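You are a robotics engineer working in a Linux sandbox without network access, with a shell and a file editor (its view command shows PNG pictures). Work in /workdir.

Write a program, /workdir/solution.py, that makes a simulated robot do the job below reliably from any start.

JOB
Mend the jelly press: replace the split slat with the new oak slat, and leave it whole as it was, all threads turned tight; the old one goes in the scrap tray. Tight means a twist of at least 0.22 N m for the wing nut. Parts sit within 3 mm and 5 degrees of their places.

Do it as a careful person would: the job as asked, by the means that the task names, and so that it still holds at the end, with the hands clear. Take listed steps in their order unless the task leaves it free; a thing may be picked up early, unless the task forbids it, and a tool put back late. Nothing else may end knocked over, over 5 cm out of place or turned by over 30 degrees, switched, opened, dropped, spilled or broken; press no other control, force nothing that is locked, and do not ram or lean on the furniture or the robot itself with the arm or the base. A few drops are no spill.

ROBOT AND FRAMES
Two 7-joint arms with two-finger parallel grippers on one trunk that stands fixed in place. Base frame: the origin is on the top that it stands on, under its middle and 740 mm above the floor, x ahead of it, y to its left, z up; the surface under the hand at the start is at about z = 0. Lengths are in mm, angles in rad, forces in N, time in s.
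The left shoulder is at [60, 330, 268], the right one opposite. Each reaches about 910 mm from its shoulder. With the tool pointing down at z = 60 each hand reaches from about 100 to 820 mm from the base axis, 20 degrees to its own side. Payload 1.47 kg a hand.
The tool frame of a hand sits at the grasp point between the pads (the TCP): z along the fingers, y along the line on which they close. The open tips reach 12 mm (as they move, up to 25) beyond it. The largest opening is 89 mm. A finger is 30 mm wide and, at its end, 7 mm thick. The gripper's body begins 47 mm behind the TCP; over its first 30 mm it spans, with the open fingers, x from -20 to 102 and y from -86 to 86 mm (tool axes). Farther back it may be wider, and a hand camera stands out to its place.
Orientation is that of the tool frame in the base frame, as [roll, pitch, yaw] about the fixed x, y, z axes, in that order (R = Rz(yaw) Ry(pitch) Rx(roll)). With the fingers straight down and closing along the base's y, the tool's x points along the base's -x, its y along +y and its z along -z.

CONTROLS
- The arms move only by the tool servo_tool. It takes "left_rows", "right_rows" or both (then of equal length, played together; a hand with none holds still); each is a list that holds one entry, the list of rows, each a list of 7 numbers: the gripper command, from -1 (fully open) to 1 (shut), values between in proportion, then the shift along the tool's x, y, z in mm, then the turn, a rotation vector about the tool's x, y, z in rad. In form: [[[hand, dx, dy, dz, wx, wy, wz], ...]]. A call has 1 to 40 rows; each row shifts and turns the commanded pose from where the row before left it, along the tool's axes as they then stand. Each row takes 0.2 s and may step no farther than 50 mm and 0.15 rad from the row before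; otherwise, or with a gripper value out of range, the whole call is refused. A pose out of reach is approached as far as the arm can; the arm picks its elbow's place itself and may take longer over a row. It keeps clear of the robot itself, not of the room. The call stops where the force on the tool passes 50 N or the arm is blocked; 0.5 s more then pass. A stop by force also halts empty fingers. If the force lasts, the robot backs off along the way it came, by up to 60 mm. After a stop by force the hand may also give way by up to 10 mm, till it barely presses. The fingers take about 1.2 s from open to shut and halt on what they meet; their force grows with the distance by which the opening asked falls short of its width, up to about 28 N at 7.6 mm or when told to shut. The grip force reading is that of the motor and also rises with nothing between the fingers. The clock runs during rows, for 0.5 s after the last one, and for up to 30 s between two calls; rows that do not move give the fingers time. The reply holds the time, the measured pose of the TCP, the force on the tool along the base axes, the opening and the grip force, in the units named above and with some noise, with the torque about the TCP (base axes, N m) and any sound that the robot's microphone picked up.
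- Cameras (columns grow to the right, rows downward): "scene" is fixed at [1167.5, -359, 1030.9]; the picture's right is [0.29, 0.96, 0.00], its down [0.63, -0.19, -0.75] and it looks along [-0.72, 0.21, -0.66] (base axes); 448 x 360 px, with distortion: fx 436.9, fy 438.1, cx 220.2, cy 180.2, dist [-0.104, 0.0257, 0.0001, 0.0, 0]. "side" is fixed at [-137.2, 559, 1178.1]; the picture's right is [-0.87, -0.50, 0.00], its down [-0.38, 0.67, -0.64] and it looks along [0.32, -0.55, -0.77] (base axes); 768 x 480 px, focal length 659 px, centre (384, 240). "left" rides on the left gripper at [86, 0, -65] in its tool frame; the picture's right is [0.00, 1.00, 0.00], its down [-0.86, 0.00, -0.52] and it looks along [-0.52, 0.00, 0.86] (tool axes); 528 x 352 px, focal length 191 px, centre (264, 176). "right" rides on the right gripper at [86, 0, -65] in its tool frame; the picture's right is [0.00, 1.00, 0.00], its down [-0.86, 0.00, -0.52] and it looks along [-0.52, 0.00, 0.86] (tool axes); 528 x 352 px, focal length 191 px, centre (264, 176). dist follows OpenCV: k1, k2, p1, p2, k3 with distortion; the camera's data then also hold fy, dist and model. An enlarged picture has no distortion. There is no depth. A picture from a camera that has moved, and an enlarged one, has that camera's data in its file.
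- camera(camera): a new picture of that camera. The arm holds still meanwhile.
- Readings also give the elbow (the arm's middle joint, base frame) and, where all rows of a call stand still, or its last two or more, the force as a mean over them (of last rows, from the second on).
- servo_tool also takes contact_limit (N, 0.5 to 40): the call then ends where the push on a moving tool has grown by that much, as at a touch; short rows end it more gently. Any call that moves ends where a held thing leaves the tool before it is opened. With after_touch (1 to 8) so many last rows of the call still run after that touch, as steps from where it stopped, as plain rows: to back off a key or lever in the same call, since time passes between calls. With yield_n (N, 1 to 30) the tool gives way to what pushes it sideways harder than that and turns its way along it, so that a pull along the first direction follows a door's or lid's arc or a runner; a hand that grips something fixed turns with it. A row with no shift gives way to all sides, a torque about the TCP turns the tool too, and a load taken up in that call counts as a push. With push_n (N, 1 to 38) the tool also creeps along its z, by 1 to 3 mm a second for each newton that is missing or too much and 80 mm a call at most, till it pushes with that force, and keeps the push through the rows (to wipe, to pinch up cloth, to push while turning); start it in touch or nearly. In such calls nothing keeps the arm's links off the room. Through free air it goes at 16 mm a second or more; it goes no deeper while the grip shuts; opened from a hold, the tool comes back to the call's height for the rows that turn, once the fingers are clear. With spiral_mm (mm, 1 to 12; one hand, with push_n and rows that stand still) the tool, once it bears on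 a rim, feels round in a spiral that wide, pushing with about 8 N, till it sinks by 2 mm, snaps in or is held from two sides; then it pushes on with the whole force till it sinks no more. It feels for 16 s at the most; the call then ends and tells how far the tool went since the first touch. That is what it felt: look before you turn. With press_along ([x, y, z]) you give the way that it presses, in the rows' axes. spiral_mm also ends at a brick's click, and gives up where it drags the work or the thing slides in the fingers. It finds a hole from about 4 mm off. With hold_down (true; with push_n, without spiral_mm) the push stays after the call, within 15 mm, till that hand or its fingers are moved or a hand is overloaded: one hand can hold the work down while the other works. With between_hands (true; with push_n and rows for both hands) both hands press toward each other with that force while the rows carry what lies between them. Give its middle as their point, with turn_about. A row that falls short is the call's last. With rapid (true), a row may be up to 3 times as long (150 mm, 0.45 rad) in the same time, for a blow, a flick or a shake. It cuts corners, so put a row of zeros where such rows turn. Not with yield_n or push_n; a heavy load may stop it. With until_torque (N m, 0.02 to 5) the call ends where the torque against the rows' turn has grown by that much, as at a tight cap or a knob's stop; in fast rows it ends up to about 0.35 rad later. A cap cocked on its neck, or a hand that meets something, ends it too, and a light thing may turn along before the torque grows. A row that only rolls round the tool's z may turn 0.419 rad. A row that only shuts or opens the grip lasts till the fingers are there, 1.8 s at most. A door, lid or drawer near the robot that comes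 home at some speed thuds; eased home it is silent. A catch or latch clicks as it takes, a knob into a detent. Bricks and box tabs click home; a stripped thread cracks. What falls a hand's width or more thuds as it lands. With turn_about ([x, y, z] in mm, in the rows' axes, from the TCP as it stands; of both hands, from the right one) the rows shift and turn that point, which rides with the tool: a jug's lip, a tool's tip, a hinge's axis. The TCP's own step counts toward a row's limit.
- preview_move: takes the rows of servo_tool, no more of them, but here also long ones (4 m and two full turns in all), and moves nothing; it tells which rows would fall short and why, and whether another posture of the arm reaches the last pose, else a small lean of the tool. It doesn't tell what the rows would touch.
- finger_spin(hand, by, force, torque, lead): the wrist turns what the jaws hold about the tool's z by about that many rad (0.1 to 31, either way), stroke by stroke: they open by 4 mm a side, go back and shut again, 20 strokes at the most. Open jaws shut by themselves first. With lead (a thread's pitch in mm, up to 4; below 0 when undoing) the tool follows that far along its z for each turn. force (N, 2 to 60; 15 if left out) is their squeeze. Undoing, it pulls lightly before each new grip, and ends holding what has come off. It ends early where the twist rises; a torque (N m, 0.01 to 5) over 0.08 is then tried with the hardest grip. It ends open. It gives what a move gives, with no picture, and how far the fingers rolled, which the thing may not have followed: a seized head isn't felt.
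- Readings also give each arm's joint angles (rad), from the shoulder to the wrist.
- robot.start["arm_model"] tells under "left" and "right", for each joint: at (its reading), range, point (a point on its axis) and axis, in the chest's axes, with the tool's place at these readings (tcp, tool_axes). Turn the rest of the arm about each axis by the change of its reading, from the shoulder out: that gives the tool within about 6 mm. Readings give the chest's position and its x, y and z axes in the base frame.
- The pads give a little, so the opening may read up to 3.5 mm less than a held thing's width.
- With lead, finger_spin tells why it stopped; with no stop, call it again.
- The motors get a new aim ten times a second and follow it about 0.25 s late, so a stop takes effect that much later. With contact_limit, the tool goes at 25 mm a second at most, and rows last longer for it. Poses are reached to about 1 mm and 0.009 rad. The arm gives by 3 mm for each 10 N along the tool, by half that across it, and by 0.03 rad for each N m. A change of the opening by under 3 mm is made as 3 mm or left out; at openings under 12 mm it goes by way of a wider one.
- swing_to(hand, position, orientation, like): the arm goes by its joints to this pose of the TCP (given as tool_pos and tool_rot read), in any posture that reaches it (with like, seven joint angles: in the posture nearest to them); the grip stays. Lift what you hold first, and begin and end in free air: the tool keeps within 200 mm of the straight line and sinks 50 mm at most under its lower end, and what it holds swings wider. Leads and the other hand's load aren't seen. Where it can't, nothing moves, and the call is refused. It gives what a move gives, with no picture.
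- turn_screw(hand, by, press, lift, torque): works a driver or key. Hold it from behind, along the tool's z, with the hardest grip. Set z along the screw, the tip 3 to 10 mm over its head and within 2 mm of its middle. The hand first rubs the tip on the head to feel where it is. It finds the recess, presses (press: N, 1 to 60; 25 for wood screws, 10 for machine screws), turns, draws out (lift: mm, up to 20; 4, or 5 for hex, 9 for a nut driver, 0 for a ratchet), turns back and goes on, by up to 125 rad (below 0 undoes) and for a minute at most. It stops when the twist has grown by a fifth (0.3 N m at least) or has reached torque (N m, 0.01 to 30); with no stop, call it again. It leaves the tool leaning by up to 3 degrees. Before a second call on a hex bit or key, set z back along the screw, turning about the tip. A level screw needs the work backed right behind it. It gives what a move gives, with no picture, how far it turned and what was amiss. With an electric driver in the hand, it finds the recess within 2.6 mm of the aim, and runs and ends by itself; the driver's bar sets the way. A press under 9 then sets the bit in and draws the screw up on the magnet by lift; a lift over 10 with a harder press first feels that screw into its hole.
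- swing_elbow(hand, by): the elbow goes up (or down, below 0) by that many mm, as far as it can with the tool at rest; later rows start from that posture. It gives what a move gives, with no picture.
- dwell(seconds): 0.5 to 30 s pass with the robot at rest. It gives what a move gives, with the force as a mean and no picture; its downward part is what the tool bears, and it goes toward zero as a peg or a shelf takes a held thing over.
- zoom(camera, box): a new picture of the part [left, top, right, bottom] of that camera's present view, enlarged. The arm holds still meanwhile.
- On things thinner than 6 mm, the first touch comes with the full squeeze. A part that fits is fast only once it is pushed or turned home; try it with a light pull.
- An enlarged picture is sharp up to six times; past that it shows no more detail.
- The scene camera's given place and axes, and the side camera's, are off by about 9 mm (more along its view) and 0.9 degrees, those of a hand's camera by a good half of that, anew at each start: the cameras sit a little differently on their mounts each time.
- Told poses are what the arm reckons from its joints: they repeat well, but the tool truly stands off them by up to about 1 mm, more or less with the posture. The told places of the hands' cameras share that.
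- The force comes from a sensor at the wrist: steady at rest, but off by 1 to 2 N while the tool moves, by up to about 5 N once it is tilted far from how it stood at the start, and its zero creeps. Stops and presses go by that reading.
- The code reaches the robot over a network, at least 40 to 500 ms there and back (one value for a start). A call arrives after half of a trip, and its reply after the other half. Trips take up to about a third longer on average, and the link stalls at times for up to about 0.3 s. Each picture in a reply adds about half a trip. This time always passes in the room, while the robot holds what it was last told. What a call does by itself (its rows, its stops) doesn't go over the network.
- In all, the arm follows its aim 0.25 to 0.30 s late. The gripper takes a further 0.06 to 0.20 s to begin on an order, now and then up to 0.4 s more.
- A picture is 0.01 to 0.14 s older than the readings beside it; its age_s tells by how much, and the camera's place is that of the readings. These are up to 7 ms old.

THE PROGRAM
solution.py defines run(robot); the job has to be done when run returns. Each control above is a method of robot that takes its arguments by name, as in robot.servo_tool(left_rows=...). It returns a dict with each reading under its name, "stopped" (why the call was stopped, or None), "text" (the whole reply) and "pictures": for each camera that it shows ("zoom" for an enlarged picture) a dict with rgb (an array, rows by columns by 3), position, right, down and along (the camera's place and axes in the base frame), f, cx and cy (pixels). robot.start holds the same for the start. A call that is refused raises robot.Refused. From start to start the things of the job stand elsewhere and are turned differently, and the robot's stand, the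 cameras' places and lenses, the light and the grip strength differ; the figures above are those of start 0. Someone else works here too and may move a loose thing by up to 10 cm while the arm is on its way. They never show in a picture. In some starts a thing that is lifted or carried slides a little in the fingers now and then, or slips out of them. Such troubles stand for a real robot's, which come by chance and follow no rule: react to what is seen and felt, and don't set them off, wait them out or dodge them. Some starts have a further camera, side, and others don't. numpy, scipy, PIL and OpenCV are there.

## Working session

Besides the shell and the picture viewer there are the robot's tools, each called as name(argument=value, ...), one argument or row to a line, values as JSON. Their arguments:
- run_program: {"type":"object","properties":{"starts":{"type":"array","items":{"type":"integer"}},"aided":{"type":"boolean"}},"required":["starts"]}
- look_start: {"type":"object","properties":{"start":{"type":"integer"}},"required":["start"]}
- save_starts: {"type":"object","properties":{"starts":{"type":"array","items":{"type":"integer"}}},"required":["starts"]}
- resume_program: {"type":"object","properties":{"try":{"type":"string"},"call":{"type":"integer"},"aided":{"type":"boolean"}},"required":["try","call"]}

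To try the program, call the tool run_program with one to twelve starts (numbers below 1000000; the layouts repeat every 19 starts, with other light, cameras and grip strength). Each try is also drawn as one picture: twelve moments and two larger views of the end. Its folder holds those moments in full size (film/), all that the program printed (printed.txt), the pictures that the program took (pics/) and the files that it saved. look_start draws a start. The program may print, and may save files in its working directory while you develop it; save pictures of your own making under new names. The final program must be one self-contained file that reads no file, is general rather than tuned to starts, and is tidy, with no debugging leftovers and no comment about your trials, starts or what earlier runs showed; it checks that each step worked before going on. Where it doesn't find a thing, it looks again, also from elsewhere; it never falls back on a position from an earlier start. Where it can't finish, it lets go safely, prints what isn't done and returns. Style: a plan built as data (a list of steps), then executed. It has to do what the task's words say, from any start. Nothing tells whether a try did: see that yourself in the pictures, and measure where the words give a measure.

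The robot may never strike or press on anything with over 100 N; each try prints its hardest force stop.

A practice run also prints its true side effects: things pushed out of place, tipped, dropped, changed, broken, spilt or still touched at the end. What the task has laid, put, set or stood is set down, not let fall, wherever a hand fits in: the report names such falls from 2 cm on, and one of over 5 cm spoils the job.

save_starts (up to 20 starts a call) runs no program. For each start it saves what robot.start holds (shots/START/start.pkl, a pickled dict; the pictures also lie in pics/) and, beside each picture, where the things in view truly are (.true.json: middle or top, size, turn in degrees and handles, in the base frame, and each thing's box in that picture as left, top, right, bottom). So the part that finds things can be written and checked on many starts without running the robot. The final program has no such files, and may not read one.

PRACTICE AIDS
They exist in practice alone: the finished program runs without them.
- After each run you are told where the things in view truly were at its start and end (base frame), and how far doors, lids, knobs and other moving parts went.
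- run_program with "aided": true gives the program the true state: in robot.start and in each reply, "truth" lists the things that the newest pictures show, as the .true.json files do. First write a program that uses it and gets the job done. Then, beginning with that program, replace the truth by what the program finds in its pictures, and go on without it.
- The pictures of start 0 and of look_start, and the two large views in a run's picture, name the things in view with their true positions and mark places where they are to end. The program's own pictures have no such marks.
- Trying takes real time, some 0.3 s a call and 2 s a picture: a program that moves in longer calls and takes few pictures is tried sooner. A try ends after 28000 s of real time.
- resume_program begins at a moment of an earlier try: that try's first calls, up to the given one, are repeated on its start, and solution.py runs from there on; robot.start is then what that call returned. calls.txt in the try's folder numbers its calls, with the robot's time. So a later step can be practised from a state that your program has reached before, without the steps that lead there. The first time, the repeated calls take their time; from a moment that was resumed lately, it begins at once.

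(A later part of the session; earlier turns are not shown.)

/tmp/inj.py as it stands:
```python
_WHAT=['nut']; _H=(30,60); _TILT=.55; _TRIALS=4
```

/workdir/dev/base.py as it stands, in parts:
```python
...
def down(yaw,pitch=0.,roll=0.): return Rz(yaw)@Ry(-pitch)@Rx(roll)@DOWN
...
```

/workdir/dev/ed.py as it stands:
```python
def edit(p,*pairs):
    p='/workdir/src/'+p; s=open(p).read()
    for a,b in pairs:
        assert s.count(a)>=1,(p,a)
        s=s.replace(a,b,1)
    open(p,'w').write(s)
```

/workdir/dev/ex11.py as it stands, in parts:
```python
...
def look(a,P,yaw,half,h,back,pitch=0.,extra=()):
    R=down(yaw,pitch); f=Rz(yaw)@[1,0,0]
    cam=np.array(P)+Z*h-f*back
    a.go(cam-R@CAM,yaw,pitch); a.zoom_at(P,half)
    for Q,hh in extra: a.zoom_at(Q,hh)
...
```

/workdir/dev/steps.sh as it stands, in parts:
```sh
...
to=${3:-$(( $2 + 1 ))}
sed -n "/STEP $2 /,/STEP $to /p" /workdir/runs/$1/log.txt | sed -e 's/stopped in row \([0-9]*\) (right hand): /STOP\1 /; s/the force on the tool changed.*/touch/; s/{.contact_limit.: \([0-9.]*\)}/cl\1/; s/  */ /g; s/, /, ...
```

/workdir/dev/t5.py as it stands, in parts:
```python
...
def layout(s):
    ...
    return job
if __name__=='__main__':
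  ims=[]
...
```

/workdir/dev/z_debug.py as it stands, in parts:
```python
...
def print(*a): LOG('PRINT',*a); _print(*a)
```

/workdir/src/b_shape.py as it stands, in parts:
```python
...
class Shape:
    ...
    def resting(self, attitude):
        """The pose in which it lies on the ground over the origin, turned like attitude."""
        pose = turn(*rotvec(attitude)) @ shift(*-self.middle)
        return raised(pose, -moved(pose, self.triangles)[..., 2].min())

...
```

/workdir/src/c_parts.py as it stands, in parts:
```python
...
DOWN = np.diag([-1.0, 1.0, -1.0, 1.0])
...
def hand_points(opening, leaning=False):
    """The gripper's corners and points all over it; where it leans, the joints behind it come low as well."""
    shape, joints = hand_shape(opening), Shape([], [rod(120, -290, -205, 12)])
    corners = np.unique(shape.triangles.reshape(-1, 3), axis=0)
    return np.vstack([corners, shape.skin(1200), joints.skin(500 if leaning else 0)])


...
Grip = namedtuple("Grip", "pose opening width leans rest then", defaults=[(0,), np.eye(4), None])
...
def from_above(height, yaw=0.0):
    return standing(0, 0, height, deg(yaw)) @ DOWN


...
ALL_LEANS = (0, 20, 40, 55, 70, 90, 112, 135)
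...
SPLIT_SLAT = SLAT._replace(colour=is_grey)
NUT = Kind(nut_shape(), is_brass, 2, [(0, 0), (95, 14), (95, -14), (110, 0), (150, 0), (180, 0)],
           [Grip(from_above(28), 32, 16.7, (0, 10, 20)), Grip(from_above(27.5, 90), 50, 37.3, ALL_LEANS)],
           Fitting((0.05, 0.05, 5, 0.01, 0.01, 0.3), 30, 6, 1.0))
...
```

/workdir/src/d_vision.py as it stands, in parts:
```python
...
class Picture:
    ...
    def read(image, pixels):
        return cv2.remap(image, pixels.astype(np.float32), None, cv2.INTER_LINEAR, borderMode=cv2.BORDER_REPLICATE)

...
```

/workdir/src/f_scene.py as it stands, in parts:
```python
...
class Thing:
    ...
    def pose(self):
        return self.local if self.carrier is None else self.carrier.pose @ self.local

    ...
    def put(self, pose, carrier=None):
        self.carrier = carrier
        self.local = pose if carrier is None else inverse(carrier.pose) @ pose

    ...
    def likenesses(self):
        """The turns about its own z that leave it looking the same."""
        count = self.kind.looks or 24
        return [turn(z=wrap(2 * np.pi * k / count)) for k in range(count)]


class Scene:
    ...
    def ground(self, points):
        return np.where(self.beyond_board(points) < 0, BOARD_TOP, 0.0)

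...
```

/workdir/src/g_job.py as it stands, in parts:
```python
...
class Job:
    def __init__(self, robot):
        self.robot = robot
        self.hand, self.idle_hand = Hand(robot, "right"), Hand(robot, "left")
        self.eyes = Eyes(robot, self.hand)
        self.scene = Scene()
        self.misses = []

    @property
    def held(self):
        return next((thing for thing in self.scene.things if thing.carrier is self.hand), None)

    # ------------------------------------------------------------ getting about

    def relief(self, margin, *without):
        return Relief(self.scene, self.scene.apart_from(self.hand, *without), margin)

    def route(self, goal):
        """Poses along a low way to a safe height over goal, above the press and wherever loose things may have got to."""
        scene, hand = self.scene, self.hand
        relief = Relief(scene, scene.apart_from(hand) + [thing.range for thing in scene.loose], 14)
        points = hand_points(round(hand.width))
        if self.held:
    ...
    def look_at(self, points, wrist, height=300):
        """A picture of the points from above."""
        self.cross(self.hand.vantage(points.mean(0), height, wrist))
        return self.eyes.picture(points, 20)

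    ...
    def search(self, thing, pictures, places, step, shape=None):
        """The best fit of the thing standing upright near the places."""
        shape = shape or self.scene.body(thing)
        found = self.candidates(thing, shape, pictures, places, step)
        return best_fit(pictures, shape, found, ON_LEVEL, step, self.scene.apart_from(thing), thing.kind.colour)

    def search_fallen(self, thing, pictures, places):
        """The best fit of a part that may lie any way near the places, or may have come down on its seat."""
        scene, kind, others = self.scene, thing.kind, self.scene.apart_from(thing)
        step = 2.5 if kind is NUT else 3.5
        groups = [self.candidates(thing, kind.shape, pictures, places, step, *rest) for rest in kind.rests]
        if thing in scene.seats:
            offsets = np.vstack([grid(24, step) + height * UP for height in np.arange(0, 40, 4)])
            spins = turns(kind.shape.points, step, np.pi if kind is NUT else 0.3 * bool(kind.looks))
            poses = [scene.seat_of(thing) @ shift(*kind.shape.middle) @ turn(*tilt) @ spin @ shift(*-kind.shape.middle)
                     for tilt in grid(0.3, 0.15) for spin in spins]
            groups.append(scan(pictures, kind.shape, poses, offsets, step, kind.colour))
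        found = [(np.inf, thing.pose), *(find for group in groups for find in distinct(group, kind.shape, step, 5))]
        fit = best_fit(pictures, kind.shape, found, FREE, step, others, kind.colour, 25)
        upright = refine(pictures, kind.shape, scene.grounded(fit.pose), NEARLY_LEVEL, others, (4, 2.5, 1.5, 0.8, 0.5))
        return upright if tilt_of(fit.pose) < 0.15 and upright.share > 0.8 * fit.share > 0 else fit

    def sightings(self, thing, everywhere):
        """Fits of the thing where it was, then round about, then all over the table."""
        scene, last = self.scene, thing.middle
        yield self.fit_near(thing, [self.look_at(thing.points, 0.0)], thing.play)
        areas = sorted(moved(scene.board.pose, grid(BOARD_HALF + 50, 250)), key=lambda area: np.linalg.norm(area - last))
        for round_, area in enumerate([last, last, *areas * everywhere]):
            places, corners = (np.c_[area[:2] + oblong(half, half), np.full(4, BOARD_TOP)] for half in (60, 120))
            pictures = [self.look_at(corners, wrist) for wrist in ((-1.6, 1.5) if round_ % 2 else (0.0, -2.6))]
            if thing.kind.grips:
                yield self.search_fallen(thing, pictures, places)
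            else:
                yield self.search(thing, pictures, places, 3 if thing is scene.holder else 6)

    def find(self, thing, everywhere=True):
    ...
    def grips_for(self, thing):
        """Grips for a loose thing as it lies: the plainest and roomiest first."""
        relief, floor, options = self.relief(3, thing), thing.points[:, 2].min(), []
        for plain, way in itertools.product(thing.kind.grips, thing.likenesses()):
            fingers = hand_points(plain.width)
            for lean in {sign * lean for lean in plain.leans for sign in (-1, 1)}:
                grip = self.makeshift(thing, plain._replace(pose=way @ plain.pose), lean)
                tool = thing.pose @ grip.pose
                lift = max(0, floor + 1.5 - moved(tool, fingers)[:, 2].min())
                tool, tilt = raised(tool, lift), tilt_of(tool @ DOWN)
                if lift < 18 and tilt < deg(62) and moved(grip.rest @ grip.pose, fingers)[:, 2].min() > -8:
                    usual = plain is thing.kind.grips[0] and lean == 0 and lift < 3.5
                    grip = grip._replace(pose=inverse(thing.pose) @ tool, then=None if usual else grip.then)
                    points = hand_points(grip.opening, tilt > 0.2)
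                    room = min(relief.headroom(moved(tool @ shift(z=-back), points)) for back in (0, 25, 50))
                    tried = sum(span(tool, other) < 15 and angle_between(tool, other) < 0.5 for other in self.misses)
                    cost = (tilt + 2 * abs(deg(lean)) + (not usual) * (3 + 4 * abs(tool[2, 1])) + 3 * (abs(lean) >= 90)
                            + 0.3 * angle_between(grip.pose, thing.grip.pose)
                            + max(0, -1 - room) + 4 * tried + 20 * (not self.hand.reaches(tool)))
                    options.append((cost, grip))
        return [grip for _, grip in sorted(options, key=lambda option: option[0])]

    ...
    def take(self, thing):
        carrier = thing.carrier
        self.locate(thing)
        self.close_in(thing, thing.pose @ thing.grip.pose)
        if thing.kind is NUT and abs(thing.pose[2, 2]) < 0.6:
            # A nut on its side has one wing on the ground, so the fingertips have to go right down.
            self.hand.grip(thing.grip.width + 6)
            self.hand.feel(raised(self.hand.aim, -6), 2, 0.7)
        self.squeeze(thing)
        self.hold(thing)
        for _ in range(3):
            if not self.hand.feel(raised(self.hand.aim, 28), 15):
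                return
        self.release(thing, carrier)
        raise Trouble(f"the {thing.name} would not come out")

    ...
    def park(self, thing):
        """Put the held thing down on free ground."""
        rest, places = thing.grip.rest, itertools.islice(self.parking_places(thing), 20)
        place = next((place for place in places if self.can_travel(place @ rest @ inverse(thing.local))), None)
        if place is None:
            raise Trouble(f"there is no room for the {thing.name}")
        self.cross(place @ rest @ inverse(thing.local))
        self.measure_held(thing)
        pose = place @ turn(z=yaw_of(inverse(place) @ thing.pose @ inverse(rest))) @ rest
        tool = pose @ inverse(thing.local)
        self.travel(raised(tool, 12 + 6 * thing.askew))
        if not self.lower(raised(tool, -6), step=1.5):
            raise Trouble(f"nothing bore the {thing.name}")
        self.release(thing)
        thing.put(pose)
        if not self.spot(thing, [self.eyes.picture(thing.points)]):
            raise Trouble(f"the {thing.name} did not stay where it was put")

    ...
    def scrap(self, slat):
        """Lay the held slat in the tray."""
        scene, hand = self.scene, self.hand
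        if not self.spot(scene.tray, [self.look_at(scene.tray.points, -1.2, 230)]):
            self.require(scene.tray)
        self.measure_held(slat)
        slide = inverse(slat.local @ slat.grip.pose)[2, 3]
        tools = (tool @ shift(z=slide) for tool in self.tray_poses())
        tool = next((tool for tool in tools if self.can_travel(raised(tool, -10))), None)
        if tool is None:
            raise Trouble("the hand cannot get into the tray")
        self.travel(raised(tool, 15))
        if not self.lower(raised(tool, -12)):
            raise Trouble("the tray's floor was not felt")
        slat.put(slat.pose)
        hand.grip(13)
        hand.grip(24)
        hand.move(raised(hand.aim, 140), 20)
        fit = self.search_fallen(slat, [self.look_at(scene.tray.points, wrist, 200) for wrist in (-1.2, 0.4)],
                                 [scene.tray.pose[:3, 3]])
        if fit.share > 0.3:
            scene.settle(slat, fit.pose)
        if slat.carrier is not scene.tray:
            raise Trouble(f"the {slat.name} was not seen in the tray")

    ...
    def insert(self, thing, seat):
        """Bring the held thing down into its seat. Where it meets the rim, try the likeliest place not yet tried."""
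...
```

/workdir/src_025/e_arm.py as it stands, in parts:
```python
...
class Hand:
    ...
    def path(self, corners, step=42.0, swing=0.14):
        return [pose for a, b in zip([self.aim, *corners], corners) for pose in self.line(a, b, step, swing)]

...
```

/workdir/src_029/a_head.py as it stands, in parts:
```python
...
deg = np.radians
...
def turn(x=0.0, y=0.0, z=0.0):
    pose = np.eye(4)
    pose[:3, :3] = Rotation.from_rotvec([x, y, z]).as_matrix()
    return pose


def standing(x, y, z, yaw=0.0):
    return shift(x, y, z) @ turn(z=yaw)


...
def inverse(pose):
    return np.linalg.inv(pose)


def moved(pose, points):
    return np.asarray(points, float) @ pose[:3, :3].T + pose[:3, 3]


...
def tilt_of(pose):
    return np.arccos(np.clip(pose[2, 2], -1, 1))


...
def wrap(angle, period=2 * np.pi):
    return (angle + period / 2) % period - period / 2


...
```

```bash
cd /workdir; show(){ awk -v a=$2 -v b=$3 '$1>=a && $1<=b' runs/035_start$1/log.txt | grep -v preview | cut -c1-190 | sed 's/stopped in row/STOP/; s/(right hand): the//; s/force on the tool changed.*//'; echo; }; show 53 143 151; show 53 379 387; show 69 160 168; show 53 344 360; show 53 448 464
```

```text
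 143    t280 n15 g-0.12 [ 395.9 -124.1   89.2] J7 0.08 F [0.3, -0.3, 0.0] Tz -0.02 w 49.9   
 144    t282 n3 g-0.12 [ 396.3 -124.1   78.6] J7 0.10 F [0.3, -0.2, -0.1] Tz -0.01 w 49.9 {'contact_limit': 8}  
 145 FIT fit_near second wing nut 0.81/0.76 174 col 0.79 [ 407.48 -141.16   20.66] y175.10 t94.32 d [-0.91 -0.59 -0.03] 0.2s
 146    t283 n1 g-0.12 [ 401.1 -126.9   59.5] J7 0.11 F [0.2, -0.2, 0.0] Tz -0.01 w 49.9   
 147    t285 n5 g-0.12 [ 405.4 -127.5   45.8] J7 0.13 F [0.3, 0.2, 0.2] Tz -0.02 w 49.9 {'contact_limit': 5}  
 148    t286 n1 g0.03 [ 405.3 -128.1   45.8] J7 0.13 F [0.2, -0.1, 0.0] Tz -0.02 w 42.9   
 149    t287 n9 g0.03 [ 405.3 -128.    45.5] J7 0.13 F [0.3, -0.3, 0.2] Tz -0.01 w 42.9 {'contact_limit': 2} STOP 3  
 150    t288 n1 g1.00 [ 405.4 -127.8   46.9] J7 0.13 F [0.5, -0.3, 3.3] Tz -0.02 w 13.6   
 151    t290 n1 g0.03 [ 405.4 -128.    45.6] J7 0.14 F [0.3, -0.3, 0.0] Tz -0.01 w 43.1   
 151 PRINT second wing nut: the fingers missed the second wing nut

 379    t690 n3 g-0.12 [ 340.3 -120.1   76.5] J7 -0.75 F [0.5, -0.6, -0.1] Tz 0.0 w 49.9 {'contact_limit': 8}  
 380 FIT fit_near second wing nut 0.86/0.84 150 col 0.91 [ 326.85 -123.87   19.77] y29.80 t94.64 d [-0.77 -0.3  -0.82] 0.1s
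 381    t691 n1 g-0.12 [ 332.3 -117.1   59.7] J7 -0.72 F [0.1, -0.3, 0.1] Tz 0.01 w 49.9   
 382    t692 n1 g-0.12 [ 333.7 -117.4   60.2] J7 -0.72 F [0.3, -0.5, 0.0] Tz 0.0 w 49.9   
 383    t694 n5 g-0.12 [ 327.6 -115.4   46.5] J7 -0.71 F [0.7, -0.3, -0.3] Tz 0.02 w 49.9 {'contact_limit': 5}  
 384    t695 n1 g0.03 [ 327.4 -115.5   47.2] J7 -0.71 F [0.4, -0.6, 0.0] Tz 0.0 w 42.9   
 385    t696 n9 g0.03 [ 327.6 -115.6   45.6] J7 -0.71 F [0.4, -0.6, 0.5] Tz -0.01 w 42.9 {'contact_limit': 2} STOP 4  
 386    t698 n1 g1.00 [ 328.4 -115.4   48.1] J7 -0.71 F [0.4, -1.0, 6.3] Tz 0.0 w 14.3   
 387    t701 n1 g0.03 [ 328.7 -115.5   49.3] J7 -0.72 F [0.4, -0.6, 0.0] Tz 0.0 w 43.6   
 387 PRINT second wing nut: the fingers missed the second wing nut

 160    t328 n3 g-0.12 [377.3 -70.4  76.3] J7 1.01 F [0.2, 1.9, 1.0] Tz 0.05 w 49.9 {'contact_limit': 8}  
 161 FIT fit_near second wing nut 0.86/0.80 163 col 0.50 [381.98 -83.13  20.27] y-75.95 t94.96 d [ 1.16 -0.8   0.01] 0.1s
 162    t330 n1 g-0.12 [379.3 -76.5  58.4] J7 0.99 F [0.3, 1.9, 1.1] Tz 0.06 w 49.9   
 163    t330 n1 g-0.12 [379.2 -76.6  59.5] J7 1.00 F [0.2, 1.9, 1.1] Tz 0.06 w 49.9   
 164    t332 n5 g-0.12 [375.6 -81.4  45.1] J7 1.01 F [0.2, 1.8, 1.1] Tz 0.07 w 49.9 {'contact_limit': 5}  
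 165    t333 n1 g0.03 [375.6 -81.4  45.1] J7 1.01 F [0.2, 1.9, 1.2] Tz 0.07 w 42.9   
 166    t335 n9 g0.03 [375.8 -81.3  43.9] J7 1.01 F [0.1, 1.9, 1.6] Tz 0.07 w 42.9 {'contact_limit': 2} STOP 5  
 167    t337 n1 g1.00 [377.6 -80.8  46.9] J7 1.01 F [1.4, 1.0, 7.9] Tz 0.08 w 14.7   
 168    t339 n1 g0.03 [377.6 -80.3  48.3] J7 1.01 F [0.1, 1.8, 0.9] Tz 0.07 w 43.2   
 168 PRINT second wing nut: the fingers missed the second wing nut

 344    t617 n20 g-0.12 [ 325.  -126.6  105.4] J7 -0.99 F [0.4, -0.3, -0.5] Tz 0.06 w 49.9   
 345    t619 n9 g-0.12 [ 324.7 -126.7   62.6] J7 -1.04 F [0.3, -0.4, -0.3] Tz 0.05 w 49.9 {'contact_limit': 8}  
 346 FIT fit_near second wing nut 0.83/0.81 152 col 0.88 [315.91 -74.54  20.54] y2.74 t94.69 d [-0.    0.36  1.8 ] 0.1s
 347    t620 n1 g-0.12 [ 321.3 -112.2   52. ] J7 -0.99 F [0.4, -0.5, -0.3] Tz 0.07 w 49.9   
 348    t621 n1 g-0.12 [ 321.7 -111.2   53.2] J7 -0.98 F [0.5, -0.3, -0.2] Tz 0.09 w 49.9   
 349    t622 n1 g-0.12 [ 321.3 -111.2   52.1] J7 -0.99 F [0.6, -0.3, -0.3] Tz 0.1 w 49.9   
 350    t623 n1 g-0.12 [ 322.4 -112.4   52.2] J7 -0.99 F [0.4, -0.2, -0.4] Tz 0.07 w 49.9   
 351    t625 n6 g-0.12 [320.  -99.3  43.2] J7 -0.97 F [0.7, -0.4, -0.4] Tz 0.11 w 49.9 {'contact_limit': 5}  
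 352    t626 n1 g0.03 [320.1 -99.3  43.2] J7 -0.97 F [0.5, -0.5, -0.3] Tz 0.08 w 42.9   
 353    t628 n9 g0.03 [320.1 -99.3  42.8] J7 -0.97 F [0.6, -0.4, 0.1] Tz 0.1 w 42.9 {'contact_limit': 2} STOP 4  
 354    t629 n1 g1.00 [320.1 -99.4  42.8] J7 -0.97 F [0.6, -0.6, -0.2] Tz 0.11 w 38.1   
 355    t631 n7 g1.00 [319.7 -99.2  70.4] J7 -0.94 F [0.5, -0.2, -0.8] Tz 0.09 w 38.1 {'contact_limit': 15}  
 360    t639 n26 g1.00 [ 336.3 -132.    91.9] J7 -1.06 F [0.1, -0.9, -0.4] Tz 0.03 w 0.0  STOP 20  held thing left the tool; the commanded pose is now th 
 360 PRINT second wing nut: it slipped out of the fingers

 448    t823 n3 g-0.12 [ 287.7 -299.3  301.3] J7 0.97 F [0.2, -0.7, -0.2] Tz 0.02 w 49.9   
 449 FIT fit_near new slat 0.79/0.50 121 col 0.91 [ 244.21 -303.9    10.31] y-88.37 t0.13 d [ 0.2  -0.08  0.04] 0.1s
 451    t828 n21 g-0.12 [ 343.1 -435.8  122.8] J7 2.04 F [0.2, -0.4, 0.0] Tz 0.05 w 49.9   
 452    t831 n10 g-0.12 [ 343.4 -435.3   76.9] J7 2.02 F [0.1, -0.4, -0.3] Tz 0.04 w 49.9 {'contact_limit': 8}  
 453 FIT fit_near second wing nut 0.83/0.76 173 col 0.91 [ 352.81 -398.83   24.75] y164.03 t118.59 d [-0.03  0.85  0.06] 0.1s
 454    t832 n1 g-0.12 [ 345.3 -424.1   60. ] J7 2.03 F [0.1, -0.3, -0.1] Tz 0.04 w 49.9   
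 455    t834 n7 g-0.12 [ 347.7 -415.7   42.8] J7 2.04 F [0.0, -0.6, -0.3] Tz 0.04 w 49.9 {'contact_limit': 5}  
 456    t836 n1 g0.03 [ 347.7 -415.7   42.7] J7 2.04 F [0.1, -0.5, -0.2] Tz 0.05 w 42.9   
 457    t838 n9 g0.03 [ 347.4 -415.5   40.3] J7 2.04 F [0.1, -0.5, 0.1] Tz 0.06 w 42.9 {'contact_limit': 2} STOP 6  
 458    t839 n1 g1.00 [ 347.6 -415.7   40.8] J7 2.04 F [-0.5, -0.3, 2.9] Tz 0.06 w 38.1   
 459    t841 n7 g1.00 [ 347.5 -415.    68.6] J7 2.05 F [0.2, -0.3, -0.5] Tz 0.05 w 38.1 {'contact_limit': 15}  
 464    t845 n7 g1.00 [ 352.9 -400.9  134.9] J7 2.41 F [0.1, -0.6, -0.1] Tz 0.02 w 0.0  STOP 7  held thing left the tool; the commanded pose is now the ['heard: th
 464 PRINT second wing nut: it slipped out of the fingers
```

```bash
cd /workdir; python - <<'E'
import sys; sys.path.insert(0,'dev')
from ed import edit
edit('c_parts.py',("""[Grip(from_above(28), 32, 16.7, (0, 10, 20)), Grip(from_above(27.5, 90), 50, 37.3, ALL_LEANS)],""",
"""[Grip(from_above(28), 32, 16.7, (0, 10, 20)), Grip(from_above(24, 90), 50, 37.3, (55,)),
            Grip(from_above(27.5, 90), 50, 37.3, (0, 20, 40, 94, 115, 135))],"""),
("[(0, 0), (95, 14), (95, -14), (110, 0), (150, 0), (180, 0)]","[(0, 0), (55, 0), (95, 14), (95, -14), (118, 0), (150, 0), (180, 0)]"))
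edit('f_scene.py',("""    @property
    def range(self):""","""    @property
    def on_wing(self):
        \"\"\"Whether it is a nut that lies on its side.\"\"\"
        return self.kind is NUT and abs(self.pose[2, 2]) < 0.6

    @property
    def range(self):"""))
edit('g_job.py',("""        if thing.kind is NUT and abs(thing.pose[2, 2]) < 0.6:
            # A nut on its side has one wing on the ground, so the fingertips have to go right down.
""","""        if thing.on_wing:
            # The fingertips have to go right down to catch the wing that lies on the ground.
"""),
("""        for plain, way in itertools.product(thing.kind.grips, thing.likenesses()):
            fingers = hand_points(plain.width)
""","""        level = turn(z=wrap(np.arctan2(-thing.pose[2, 0], thing.pose[2, 1]), np.pi) * thing.on_wing)
        for plain, way in itertools.product(thing.kind.grips, thing.likenesses()):
            fingers = hand_points(plain.width)
"""),("plain._replace(pose=way @ plain.pose), lean)","plain._replace(pose=level @ way @ plain.pose), lean)"),
("fingers)[:, 2].min() > -8:","fingers)[:, 2].min() > -11:"),
("12 + 6 * thing.askew","12 + 8 * thing.askew"),
("""            if thing.kind.grips:
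                yield self.search_fallen(thing, pictures, places)
            else:
                yield self.search(thing, pictures, places, 3 if thing is scene.holder else 6)
""","""            if not thing.kind.grips:
                yield self.search(thing, pictures, places, 3 if thing is scene.holder else 6)
            elif (glimpse := self.search_fallen(thing, pictures, places)).share > 0.25:
                points = moved(glimpse.pose, thing.kind.shape.points)
                pictures = [self.look_at(points, wrist, 220) for wrist in ((0.0, 1.5) if round_ % 2 else (-2.6, -1.0))]
                yield self.search_fallen(thing, pictures, [points.mean(0)], glimpse.pose)
"""),
("def search_fallen(self, thing, pictures, places):","def search_fallen(self, thing, pictures, places, guess):"),
("[(np.inf, thing.pose), *(find","[(np.inf, guess), *(find"),
("self.search_fallen(thing, pictures, places)).share","self.search_fallen(thing, pictures, places, thing.pose)).share"),
("""[scene.tray.pose[:3, 3]])""","""[scene.tray.pose[:3, 3]], slat.pose)"""),
('''"""Fits of the thing where it was, then round about, then all over the table."""''','''"""Fits of the thing where it was, then round about, then all over the table. A glimpse earns a closer look."""'''))
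E
cat > /tmp/t.py <<'E'
exec(open('/workdir/dev/t5.py').read().split("if __name__")[0])
job=layout(15); sc=job.scene; nut=sc.nuts[1]
for tilt,spin in ((95,14),(95,-14),(119,0),(180,0),(58,0),(0,0)):
  for yaw in (0,1.6,3.1,-1.6):
    nut.put(standing(400,-150,12,yaw)@NUT.shape.resting(turn(x=deg(tilt))@turn(z=deg(spin))))
    out=[]
    for g in job.grips_for(nut)[:3]:
        T=nut.pose@g.pose; F=moved(T,hand_points(g.width)); c=F[np.argmin(F[:,2])]
        out.append('tilt %2.0f roll %2.0f lean %3.0f cz %4.1f h %.1f rest %2.0f'%(np.degrees(tilt_of(T@DOWN)),np.degrees(T[2,1]),np.degrees(tilt_of(g.pose@DOWN)),moved(inverse(nut.pose),c)[2],c[2]-12,np.degrees(tilt_of(g.rest))))
    print(tilt,spin,yaw,' | '.join(out))
E
python /tmp/t.py; ./build.sh dev/z_debug.py dev/h_drop.py /tmp/inj.py
```

```text
95 14 0 tilt 55 roll  0 lean  40 cz 13.9 h 1.5 rest  0 | tilt 40 roll  0 lean  55 cz 14.9 h 1.5 rest  0 | tilt  1 roll  0 lean  94 cz 27.4 h 1.5 rest 90
95 14 1.6 tilt  1 roll  0 lean  94 cz 27.4 h 1.5 rest 90 | tilt  1 roll  0 lean  94 cz 27.4 h 1.5 rest 90 | tilt 20 roll  0 lean 115 cz  0.5 h 1.5 rest 90
95 14 3.1 tilt  1 roll  0 lean  94 cz 27.4 h 1.5 rest 90 | tilt  1 roll  0 lean  94 cz 27.4 h 1.5 rest 90 | tilt 20 roll  0 lean 115 cz  0.5 h 1.5 rest 90
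95 14 -1.6 tilt 40 roll  0 lean  55 cz 14.9 h 1.5 rest  0 | tilt  1 roll  0 lean  94 cz 27.4 h 1.5 rest 90 | tilt  1 roll -0 lean  94 cz 27.4 h 1.5 rest 90
95 -14 0 tilt 55 roll -0 lean  40 cz 13.9 h 1.5 rest  0 | tilt 40 roll  0 lean  55 cz 14.9 h 1.5 rest  0 | tilt  1 roll -0 lean  94 cz 27.4 h 1.5 rest 90
95 -14 1.6 tilt  1 roll -0 lean  94 cz 27.4 h 1.5 rest 90 | tilt  1 roll  0 lean  94 cz 27.4 h 1.5 rest 90 | tilt 20 roll -0 lean 115 cz  0.5 h 1.5 rest 90
95 -14 3.1 tilt  1 roll -0 lean  94 cz 27.4 h 1.5 rest 90 | tilt  1 roll  0 lean  94 cz 27.4 h 1.5 rest 90 | tilt 20 roll -0 lean 115 cz  0.5 h 1.5 rest 90
95 -14 -1.6 tilt 40 roll  0 lean  55 cz 14.9 h 1.5 rest  0 | tilt  1 roll -0 lean  94 cz 27.4 h 1.5 rest 90 | tilt  1 roll  0 lean  94 cz 27.4 h 1.5 rest 90
119 0 0 tilt 25 roll -0 lean  94 cz 23.4 h 1.5 rest 90 | tilt 25 roll  0 lean  94 cz 23.4 h 1.5 rest 90 | tilt  4 roll  0 lean 115 cz 27.3 h 1.5 rest 90
119 0 1.6 tilt  4 roll  0 lean 115 cz 27.3 h 1.5 rest 90 | tilt  4 roll -0 lean 115 cz 27.3 h 1.5 rest 90 | tilt 16 roll  0 lean 135 cz  3.4 h 1.5 rest 90
119 0 3.1 tilt  4 roll  0 lean 115 cz 27.3 h 1.5 rest 90 | tilt  4 roll -0 lean 115 cz 27.3 h 1.5 rest 90 | tilt 16 roll  0 lean 135 cz  3.4 h 1.5 rest 90
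119 0 -1.6 tilt 25 roll -0 lean  94 cz 23.4 h 1.5 rest 90 | tilt 25 roll  0 lean  94 cz 23.4 h 1.5 rest 90 | tilt  4 roll  0 lean 115 cz 27.3 h 1.5 rest 90
180 0 0 tilt 45 roll  0 lean 135 cz 20.5 h 1.5 rest 90 | tilt 45 roll -0 lean 135 cz 20.5 h 1.5 rest 90 | tilt 45 roll -0 lean 135 cz 20.5 h 1.5 rest 90
180 0 1.6 tilt 45 roll  0 lean 135 cz 20.5 h 1.5 rest 90 | tilt 45 roll -0 lean 135 cz 20.5 h 1.5 rest 90 | tilt 45 roll -0 lean 135 cz 20.5 h 1.5 rest 90
180 0 3.1 tilt 45 roll  0 lean 135 cz 20.5 h 1.5 rest 90 | tilt 45 roll -0 lean 135 cz 20.5 h 1.5 rest 90 | tilt 45 roll -0 lean 135 cz 20.5 h 1.5 rest 90
180 0 -1.6 tilt 45 roll  0 lean 135 cz 20.5 h 1.5 rest 90 | tilt 45 roll -0 lean 135 cz 20.5 h 1.5 rest 90 | tilt 45 roll  0 lean 135 cz 20.5 h 1.5 rest 90
58 0 0 tilt 38 roll -0 lean  20 cz 10.9 h 1.5 rest  0 | tilt 38 roll  0 lean  20 cz 10.9 h 1.5 rest  0 | tilt 58 roll -0 lean   0 cz  5.8 h 1.5 rest  0
58 0 1.6 tilt 18 roll -0 lean  40 cz 15.3 h 1.5 rest  0 | tilt  3 roll  0 lean  55 cz 15.7 h 2.4 rest  0 | tilt 36 roll -0 lean  94 cz -1.3 h 1.5 rest 90
58 0 3.1 tilt 18 roll -0 lean  40 cz 15.3 h 1.5 rest  0 | tilt 18 roll  0 lean  40 cz 15.3 h 1.5 rest  0 | tilt  3 roll  0 lean  55 cz 15.7 h 2.4 rest  0
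58 0 -1.6 tilt 38 roll -0 lean  20 cz 10.9 h 1.5 rest  0 | tilt 38 roll  0 lean  20 cz 10.9 h 1.5 rest  0 | tilt 18 roll -0 lean  40 cz 15.3 h 1.5 rest  0
0 0 0 tilt  0 roll  0 lean   0 cz  2.5 h 2.5 rest  0 | tilt  0 roll  0 lean   0 cz  2.5 h 2.5 rest  0 | tilt  0 roll  0 lean   0 cz  2.9 h 2.9 rest  0
0 0 1.6 tilt  0 roll  0 lean   0 cz  2.5 h 2.5 rest  0 | tilt  0 roll  0 lean   0 cz  2.5 h 2.5 rest  0 | tilt  0 roll  0 lean   0 cz  2.9 h 2.9 rest  0
0 0 3.1 tilt  0 roll  0 lean   0 cz  2.5 h 2.5 rest  0 | tilt  0 roll  0 lean   0 cz  2.5 h 2.5 rest  0 | tilt  0 roll  0 lean   0 cz  2.9 h 2.9 rest  0
0 0 -1.6 tilt  0 roll  0 lean   0 cz  2.5 h 2.5 rest  0 | tilt  0 roll  0 lean   0 cz  2.5 h 2.5 rest  0 | tilt  0 roll  0 lean   0 cz  2.9 h 2.9 rest  0
```

run_program(
  starts=[51,53,67,69,70],
  aided=true,
)

```text
start 51: the program ran to its end; ended at 736 s after 278 calls; force stops 0; side effects: none; picture: runs/036_start51/film.png
truly, at the start (base frame, mm): jelly press base middle [316.0, 100.0, 109.0], turned -94.0 degrees; oak slat middle [274.0, -272.0, 52.0], turned -93.0 degrees; oak slat middle [277.0, 75.0, 68.0], turned -58.0 degrees; oak slat middle [299.0, 57.0, 68.0], turned -22.0 degrees; oak slat middle [327.0, 55.0, 68.0], turned 14.0 degrees; oak slat middle [351.0, 70.0, 68.0], turned 50.0 degrees; oak slat middle [362.0, 97.0, 68.0], turned 86.0 degrees; oak slat middle [355.0, 124.0, 68.0], turned 122.0 degrees; oak slat middle [305.0, 145.0, 68.0], turned -166.0 degrees; oak slat middle [281.0, 129.0, 68.0], turned -130.0 degrees; cage hoop middle [316.0, 100.0, 104.0], turned -94.0 degrees; filling collar middle [316.0, 100.0, 123.0], turned -94.0 degrees; press yoke middle [316.0, 100.0, 183.0], turned -94.0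 degrees; wing nut middle [322.0, 187.0, 202.0], turned -94.0 degrees; wing nut middle [310.0, 13.0, 202.0], turned -94.0 degrees; split slat middle [270.0, 103.0, 68.0], turned -94.0 degrees
truly, at the end (base frame, mm): jelly press base middle [316.0, 99.0, 109.0], turned -94.0 degrees; oak slat middle [273.0, -272.0, 52.0], turned -92.0 degrees; oak slat middle [327.0, 55.0, 68.0], turned 14.0 degrees; oak slat middle [351.0, 70.0, 68.0], turned 50.0 degrees; oak slat middle [362.0, 96.0, 68.0], turned 86.0 degrees; oak slat middle [355.0, 124.0, 68.0], turned 122.0 degrees; oak slat middle [305.0, 144.0, 68.0], turned -166.0 degrees; oak slat middle [281.0, 129.0, 68.0], turned -130.0 degrees; cage hoop middle [316.0, 99.0, 104.0], turned -94.0 degrees; filling collar middle [316.0, 99.0, 123.0], turned -94.0 degrees; press yoke middle [316.0, 99.0, 183.0], turned -94.0 degrees; wing nut middle [322.0, 186.0, 202.0], turned -94.0 degrees; wing nut middle [294.0, -276.0, 31.0], turned 130.0 degrees; split slat middle [270.0, 103.0, 68.0], turned -94.0 degrees; scrap tray inside top [367.0, -232.0, 16.0], turned 79.0 degrees; press board middle [343.0, -75.0, 14.0], turned -93.0 degrees
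second wing nut: it slipped out of the fingers
second wing nut: the second wing nut was not where it had been
second wing nut: it slipped out of the fingers
Stopped: the second wing nut was not found. Not done: trial 1; trial 2; trial 3

start 53: the program ran to its end; ended at 475 s after 259 calls; force stops 0; side effects: none; picture: runs/036_start53/film.png
truly, at the start (base frame, mm): jelly press base middle [318.0, 62.0, 109.0], turned -143.0 degrees; oak slat middle [244.0, -305.0, 52.0], turned -91.0 degrees; oak slat middle [274.0, 76.0, 68.0], turned -107.0 degrees; oak slat middle [274.0, 47.0, 68.0], turned -71.0 degrees; oak slat middle [291.0, 24.0, 68.0], turned -35.0 degrees; oak slat middle [319.0, 16.0, 68.0], turned 1.0 degrees; oak slat middle [345.0, 25.0, 68.0], turned 37.0 degrees; oak slat middle [361.0, 77.0, 68.0], turned 109.0 degrees; oak slat middle [344.0, 100.0, 68.0], turned 145.0 degrees; oak slat middle [317.0, 108.0, 68.0], turned -179.0 degrees; cage hoop middle [318.0, 62.0, 104.0], turned -143.0 degrees; filling collar middle [318.0, 62.0, 123.0], turned -143.0 degrees; press yoke middle [318.0, 62.0, 183.0], turned -143.0 degrees; wing nut middle [387.0, 114.0, 202.0], turned -143.0 degrees; wing nut middle [248.0, 10.0, 202.0], turned -143.0 degrees; split slat middle [290.0, 99.0, 68.0], turned -143.0 degrees
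truly, at the end (base frame, mm): jelly press base middle [318.0, 62.0, 109.0], turned -143.0 degrees; oak slat middle [244.0, -305.0, 52.0], turned -91.0 degrees; oak slat middle [274.0, 76.0, 68.0], turned -107.0 degrees; oak slat middle [274.0, 47.0, 68.0], turned -71.0 degrees; oak slat middle [292.0, 25.0, 68.0], turned -35.0 degrees; oak slat middle [319.0, 16.0, 68.0], turned 1.0 degrees; oak slat middle [346.0, 26.0, 68.0], turned 37.0 degrees; cage hoop middle [318.0, 62.0, 104.0], turned -143.0 degrees; filling collar middle [318.0, 62.0, 123.0], turned -143.0 degrees; press yoke middle [318.0, 62.0, 183.0], turned -143.0 degrees; wing nut middle [388.0, 115.0, 202.0], turned -143.0 degrees; wing nut middle [150.0, -33.0, 8.0], turned 175.0 degrees; scrap tray inside top [354.0, -291.0, 16.0], turned -92.0 degrees; press board middle [307.0, -105.0, 14.0], turned -91.0 degrees
second wing nut: it slipped out of the fingers
second wing nut: the fingers met something beside the second wing nut
second wing nut: the fingers met something beside the second wing nut
second wing nut: the fingers met something beside the second wing nut
second wing nut: the fingers met something beside the second wing nut
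second wing nut: the fingers met something beside the second wing nut
second wing nut: the fingers met something beside the second wing nut
second wing nut: the fingers met something beside the second wing nut
Stopped: the second wing nut could not be brought. Not done: take off the second wing nut; trial 0; trial 1; trial 2; trial 3

start 67: the program ran to its end; ended at 779 s after 484 calls; force stops 0; side effects: none; picture: runs/036_start67/film.png
truly, at the start (base frame, mm): jelly press base middle [228.0, -81.0, 109.0], turned -65.0 degrees; oak slat middle [222.0, -375.0, 52.0], turned -87.0 degrees; oak slat middle [233.0, -127.0, 68.0], turned 7.0 degrees; oak slat middle [259.0, -115.0, 68.0], turned 43.0 degrees; oak slat middle [273.0, -90.0, 68.0], turned 79.0 degrees; oak slat middle [270.0, -62.0, 68.0], turned 115.0 degrees; oak slat middle [251.0, -41.0, 68.0], turned 151.0 degrees; oak slat middle [223.0, -35.0, 68.0], turned -173.0 degrees; oak slat middle [197.0, -47.0, 68.0], turned -137.0 degrees; oak slat middle [183.0, -72.0, 68.0], turned -101.0 degrees; cage hoop middle [228.0, -81.0, 104.0], turned -65.0 degrees; filling collar middle [228.0, -81.0, 123.0], turned -65.0 degrees; press yoke middle [228.0, -81.0, 183.0], turned -65.0 degrees; wing nut middle [192.0, -2.0, 202.0], turned -65.0 degrees; wing nut middle [264.0, -160.0, 202.0], turned -65.0 degrees; split slat middle [186.0, -100.0, 68.0], turned -65.0 degrees
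truly, at the end (base frame, mm): jelly press base middle [225.0, -80.0, 109.0], turned -66.0 degrees; oak slat middle [222.0, -375.0, 52.0], turned -87.0 degrees; oak slat middle [230.0, -126.0, 68.0], turned 6.0 degrees; oak slat middle [256.0, -114.0, 68.0], turned 42.0 degrees; oak slat middle [270.0, -90.0, 68.0], turned 78.0 degrees; oak slat middle [267.0, -62.0, 68.0], turned 114.0 degrees; oak slat middle [249.0, -41.0, 68.0], turned 150.0 degrees; oak slat middle [221.0, -35.0, 68.0], turned -174.0 degrees; oak slat middle [195.0, -46.0, 68.0], turned -138.0 degrees; oak slat middle [180.0, -70.0, 68.0], turned -102.0 degrees; cage hoop middle [225.0, -80.0, 104.0], turned -67.0 degrees; filling collar middle [225.0, -80.0, 123.0], turned -67.0 degrees; press yoke middle [225.0, -80.0, 183.0], turned -67.0 degrees; wing nut middle [191.0, -1.0, 202.0], turned -66.0 degrees; wing nut middle [358.0, 60.0, 23.0], turned 177.0 degrees; split slat middle [183.0, -99.0, 68.0], turned -66.0 degrees
second wing nut: something stood in the way
second wing nut: it slipped out of the fingers
second wing nut: it slipped out of the fingers
second wing nut: it slipped out of the fingers
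second wing nut: there was no good grip on the second wing nut

start 69: the program ran to its end; ended at 574 s after 347 calls; force stops 0; side effects: none; picture: runs/036_start69/film.png
truly, at the start (base frame, mm): jelly press base middle [275.0, 24.0, 109.0], turned -76.0 degrees; oak slat middle [271.0, -263.0, 52.0], turned -85.0 degrees; oak slat middle [246.0, -11.0, 68.0], turned -40.0 degrees; oak slat middle [272.0, -22.0, 68.0], turned -4.0 degrees; oak slat middle [318.0, 7.0, 68.0], turned 68.0 degrees; oak slat middle [320.0, 35.0, 68.0], turned 104.0 degrees; oak slat middle [305.0, 59.0, 68.0], turned 140.0 degrees; cage hoop middle [275.0, 24.0, 104.0], turned -76.0 degrees; filling collar middle [275.0, 24.0, 123.0], turned -76.0 degrees; press yoke middle [275.0, 24.0, 183.0], turned -76.0 degrees; wing nut middle [254.0, 108.0, 202.0], turned -76.0 degrees; wing nut middle [296.0, -60.0, 202.0], turned -76.0 degrees; split slat middle [230.0, 13.0, 68.0], turned -76.0 degrees; scrap tray inside top [372.0, -231.0, 16.0], turned 154.0 degrees; scrap tray middle [372.0, -231.0, 25.0], turned 154.0 degrees; press board middle [314.0, -59.0, 14.0], turned -85.0 degrees
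truly, at the end (base frame, mm): jelly press base middle [275.0, 24.0, 109.0], turned -76.0 degrees; oak slat middle [271.0, -263.0, 52.0], turned -85.0 degrees; oak slat middle [246.0, -12.0, 68.0], turned -40.0 degrees; oak slat middle [318.0, 7.0, 68.0], turned 68.0 degrees; oak slat middle [320.0, 35.0, 68.0], turned 104.0 degrees; oak slat middle [305.0, 59.0, 68.0], turned 140.0 degrees; cage hoop middle [275.0, 24.0, 104.0], turned -76.0 degrees; filling collar middle [275.0, 24.0, 123.0], turned -76.0 degrees; press yoke middle [275.0, 24.0, 183.0], turned -76.0 degrees; wing nut middle [254.0, 108.0, 202.0], turned -76.0 degrees; wing nut middle [433.0, -352.0, 23.0], turned 110.0 degrees; split slat middle [230.0, 13.0, 68.0], turned -76.0 degrees; scrap tray inside top [373.0, -231.0, 16.0], turned 154.0 degrees; press leaflet middle [580.0, -395.0, 133.0], turned -90.0 degrees; scrap tray middle [373.0, -231.0, 25.0], turned 154.0 degrees
second wing nut: it slipped out of the fingers
second wing nut: something stood in the way
second wing nut: something stood in the way
second wing nut: something stood in the way
second wing nut: nothing bore the second wing nut

start 70: the program ran to its end; ended at 563 s after 329 calls; force stops 0; side effects: none; picture: runs/036_start70/film.png
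truly, at the start (base frame, mm): jelly press base middle [316.0, 100.0, 109.0], turned -94.0 degrees; oak slat middle [274.0, -272.0, 52.0], turned -93.0 degrees; oak slat middle [277.0, 75.0, 68.0], turned -58.0 degrees; oak slat middle [299.0, 57.0, 68.0], turned -22.0 degrees; oak slat middle [362.0, 97.0, 68.0], turned 86.0 degrees; oak slat middle [355.0, 124.0, 68.0], turned 122.0 degrees; oak slat middle [333.0, 143.0, 68.0], turned 158.0 degrees; oak slat middle [305.0, 145.0, 68.0], turned -166.0 degrees; cage hoop middle [316.0, 100.0, 104.0], turned -94.0 degrees; filling collar middle [316.0, 100.0, 123.0], turned -94.0 degrees; press yoke middle [316.0, 100.0, 183.0], turned -94.0 degrees; wing nut middle [322.0, 187.0, 202.0], turned -94.0 degrees; wing nut middle [310.0, 13.0, 202.0], turned -94.0 degrees; split slat middle [270.0, 103.0, 68.0], turned -94.0 degrees; scrap tray inside top [367.0, -232.0, 16.0], turned 79.0 degrees; press board middle [343.0, -75.0, 14.0], turned -93.0 degrees
truly, at the end (base frame, mm): jelly press base middle [316.0, 100.0, 109.0], turned -94.0 degrees; oak slat middle [274.0, -272.0, 52.0], turned -93.0 degrees; oak slat middle [277.0, 75.0, 68.0], turned -58.0 degrees; oak slat middle [299.0, 57.0, 68.0], turned -22.0 degrees; oak slat middle [328.0, 55.0, 68.0], turned 14.0 degrees; oak slat middle [352.0, 71.0, 68.0], turned 50.0 degrees; oak slat middle [362.0, 97.0, 68.0], turned 86.0 degrees; oak slat middle [355.0, 125.0, 68.0], turned 122.0 degrees; oak slat middle [333.0, 143.0, 68.0], turned 158.0 degrees; oak slat middle [305.0, 145.0, 68.0], turned -166.0 degrees; cage hoop middle [316.0, 100.0, 104.0], turned -94.0 degrees; filling collar middle [316.0, 100.0, 123.0], turned -94.0 degrees; press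 yoke middle [316.0, 100.0, 183.0], turned -94.0 degrees; wing nut middle [322.0, 187.0, 202.0], turned -94.0 degrees; wing nut middle [477.0, -73.0, 10.0], turned 26.0 degrees; split slat middle [270.0, 103.0, 68.0], turned -94.0 degrees
second wing nut: it slipped out of the fingers
second wing nut: it slipped out of the fingers
second wing nut: the fingers met something beside the second wing nut
second wing nut: the fingers met something beside the second wing nut
second wing nut: the fingers met something beside the second wing nut
second wing nut: the fingers met something beside the second wing nut
second wing nut: the fingers met something beside the second wing nut
second wing nut: the fingers met something beside the second wing nut
second wing nut: the fingers met something beside the second wing nut
Stopped: the second wing nut could not be brought. Not done: trial 1; trial 2; trial 3
```

```bash
cd /workdir; cat > dev/show.sh <<'E'
#!/bin/bash
awk -v a=$2 -v b=$3 '$1>=a && $1<=b' runs/$1/log.txt | grep -v "preview every" | sed 's/stopped in row/STOP/; s/(right hand): the//; s/force on the tool changed.*//; s/second wing nut/nut2/g; s/first wing nut/nut1/g; s/contact_limit/cl/; s/  */ /g' | cut -c1-${4:-170}; echo
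E
chmod +x dev/show.sh; for s in 51 53 67 69 70; do echo == $s; grep -E "NOW wing nut \[[0-9., -]* [0-9][0-9]?\.0\]|FIT search_fallen|PRINT|RECOV" runs/036_start$s/log.txt | sed 's/second wing nut/nut2/g; s/  */ /g'| cut -c1-100 | grep -v "0.00/0.00" | uniq -f1 | head -16; done
```

```text
== 51
 136 PRINT nut2: it slipped out of the fingers
 152 PRINT nut2: the nut2 was not where it had been
 159 NOW wing nut [337.0, -53.0, 23.0] 162.0 0
 159 FIT search_fallen nut2 0.54/0.49 350 col 0.68 [337.64 -52.82 12.43] y-17.14 t1.80 d [-50.49 30.
 163 NOW wing nut [337.0, -53.0, 23.0] 162.0 0
 163 FIT search_fallen nut2 0.84/0.80 361 col 0.92 [337.61 -53.23 11.93] y-17.63 t0.26 d [-50.52 30.
 195 RECOVERED
 209 PRINT nut2: it slipped out of the fingers
 217 NOW wing nut [294.0, -276.0, 31.0] 130.0 145
 217 FIT search_fallen nut2 0.49/0.40 271 col 0.70 [ 298.59 -278.91 37.12] y9.95 t173.59 d [-33.26 3
 221 NOW wing nut [294.0, -276.0, 31.0] 130.0 145
 221 FIT search_fallen nut2 0.43/0.38 202 col 0.56 [ 303. -280.67 30.43] y-154.75 t146.44 d [-28.85 
 225 NOW wing nut [294.0, -276.0, 31.0] 130.0 145
 225 FIT search_fallen nut2 0.49/0.41 209 col 0.65 [ 298.69 -276.5 32.24] y-170.46 t158.33 d [-33.16
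 229 NOW wing nut [294.0, -276.0, 31.0] 130.0 145
 229 FIT search_fallen nut2 0.44/0.38 283 col 0.78 [ 299.03 -279.55 39.46] y-179.34 t167.84 d [-32.8
== 53
 102 PRINT nut2: it slipped out of the fingers
 110 NOW wing nut [150.0, -33.0, 8.0] 175.0 95
 110 FIT search_fallen nut2 0.61/0.57 332 col 0.55 [151.49 -20.69 7.37] y-5.69 t93.82 d [-107.96 -16
 114 NOW wing nut [150.0, -33.0, 8.0] 175.0 95
 114 FIT search_fallen nut2 0.81/0.77 332 col 0.78 [151.86 -20.4 9.85] y-5.50 t97.10 d [-107.59 -16.
 132 PRINT nut2: the fingers met something beside the nut2
 258 PRINT Stopped: the nut2 could not be brought. Not done: take off the nut2; trial 0; trial 1; tr
== 67
 142 PRINT nut2: something stood in the way
 187 RECOVERED
 201 PRINT nut2: it slipped out of the fingers
 238 RECOVERED
 252 PRINT nut2: it slipped out of the fingers
 286 RECOVERED
 300 PRINT nut2: it slipped out of the fingers
 308 NOW wing nut [336.0, -218.0, 20.0] -145.0 119
 308 FIT search_fallen nut2 0.61/0.55 357 col 0.81 [ 329.69 -210.61 25.06] y37.33 t116.12 d [-34.52 
 312 NOW wing nut [336.0, -218.0, 20.0] -145.0 119
 312 FIT search_fallen nut2 0.84/0.81 355 col 0.94 [ 329.43 -210.68 25.26] y35.22 t119.46 d [-34.78 
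 410 PRINT nut2: there was no good grip on the nut2
 482 RECOVERED
== 69
 125 PRINT nut2: it slipped out of the fingers
 159 RECOVERED
 172 PRINT nut2: something stood in the way
 216 RECOVERED
 228 PRINT nut2: something stood in the way
 272 RECOVERED
 284 PRINT nut2: something stood in the way
 301 PRINT nut2: nothing bore the nut2
 346 RECOVERED
== 70
 134 PRINT nut2: it slipped out of the fingers
 169 RECOVERED
 184 PRINT nut2: it slipped out of the fingers
 192 NOW wing nut [477.0, -73.0, 10.0] 26.0 79
 192 FIT search_fallen nut2 0.48/0.42 315 col 0.65 [485.21 -86.67 7.49] y-157.30 t100.70 d [ 69.34 -
 196 NOW wing nut [477.0, -73.0, 10.0] 26.0 79
 196 FIT search_fallen nut2 0.74/0.68 346 col 0.76 [482.73 -83.92 7.96] y-153.94 t78.26 d [ 66.86 -1
 213 PRINT nut2: the fingers met something beside the nut2
 328 PRINT Stopped: the nut2 could not be brought. Not done: trial 1; trial 2; trial 3
```

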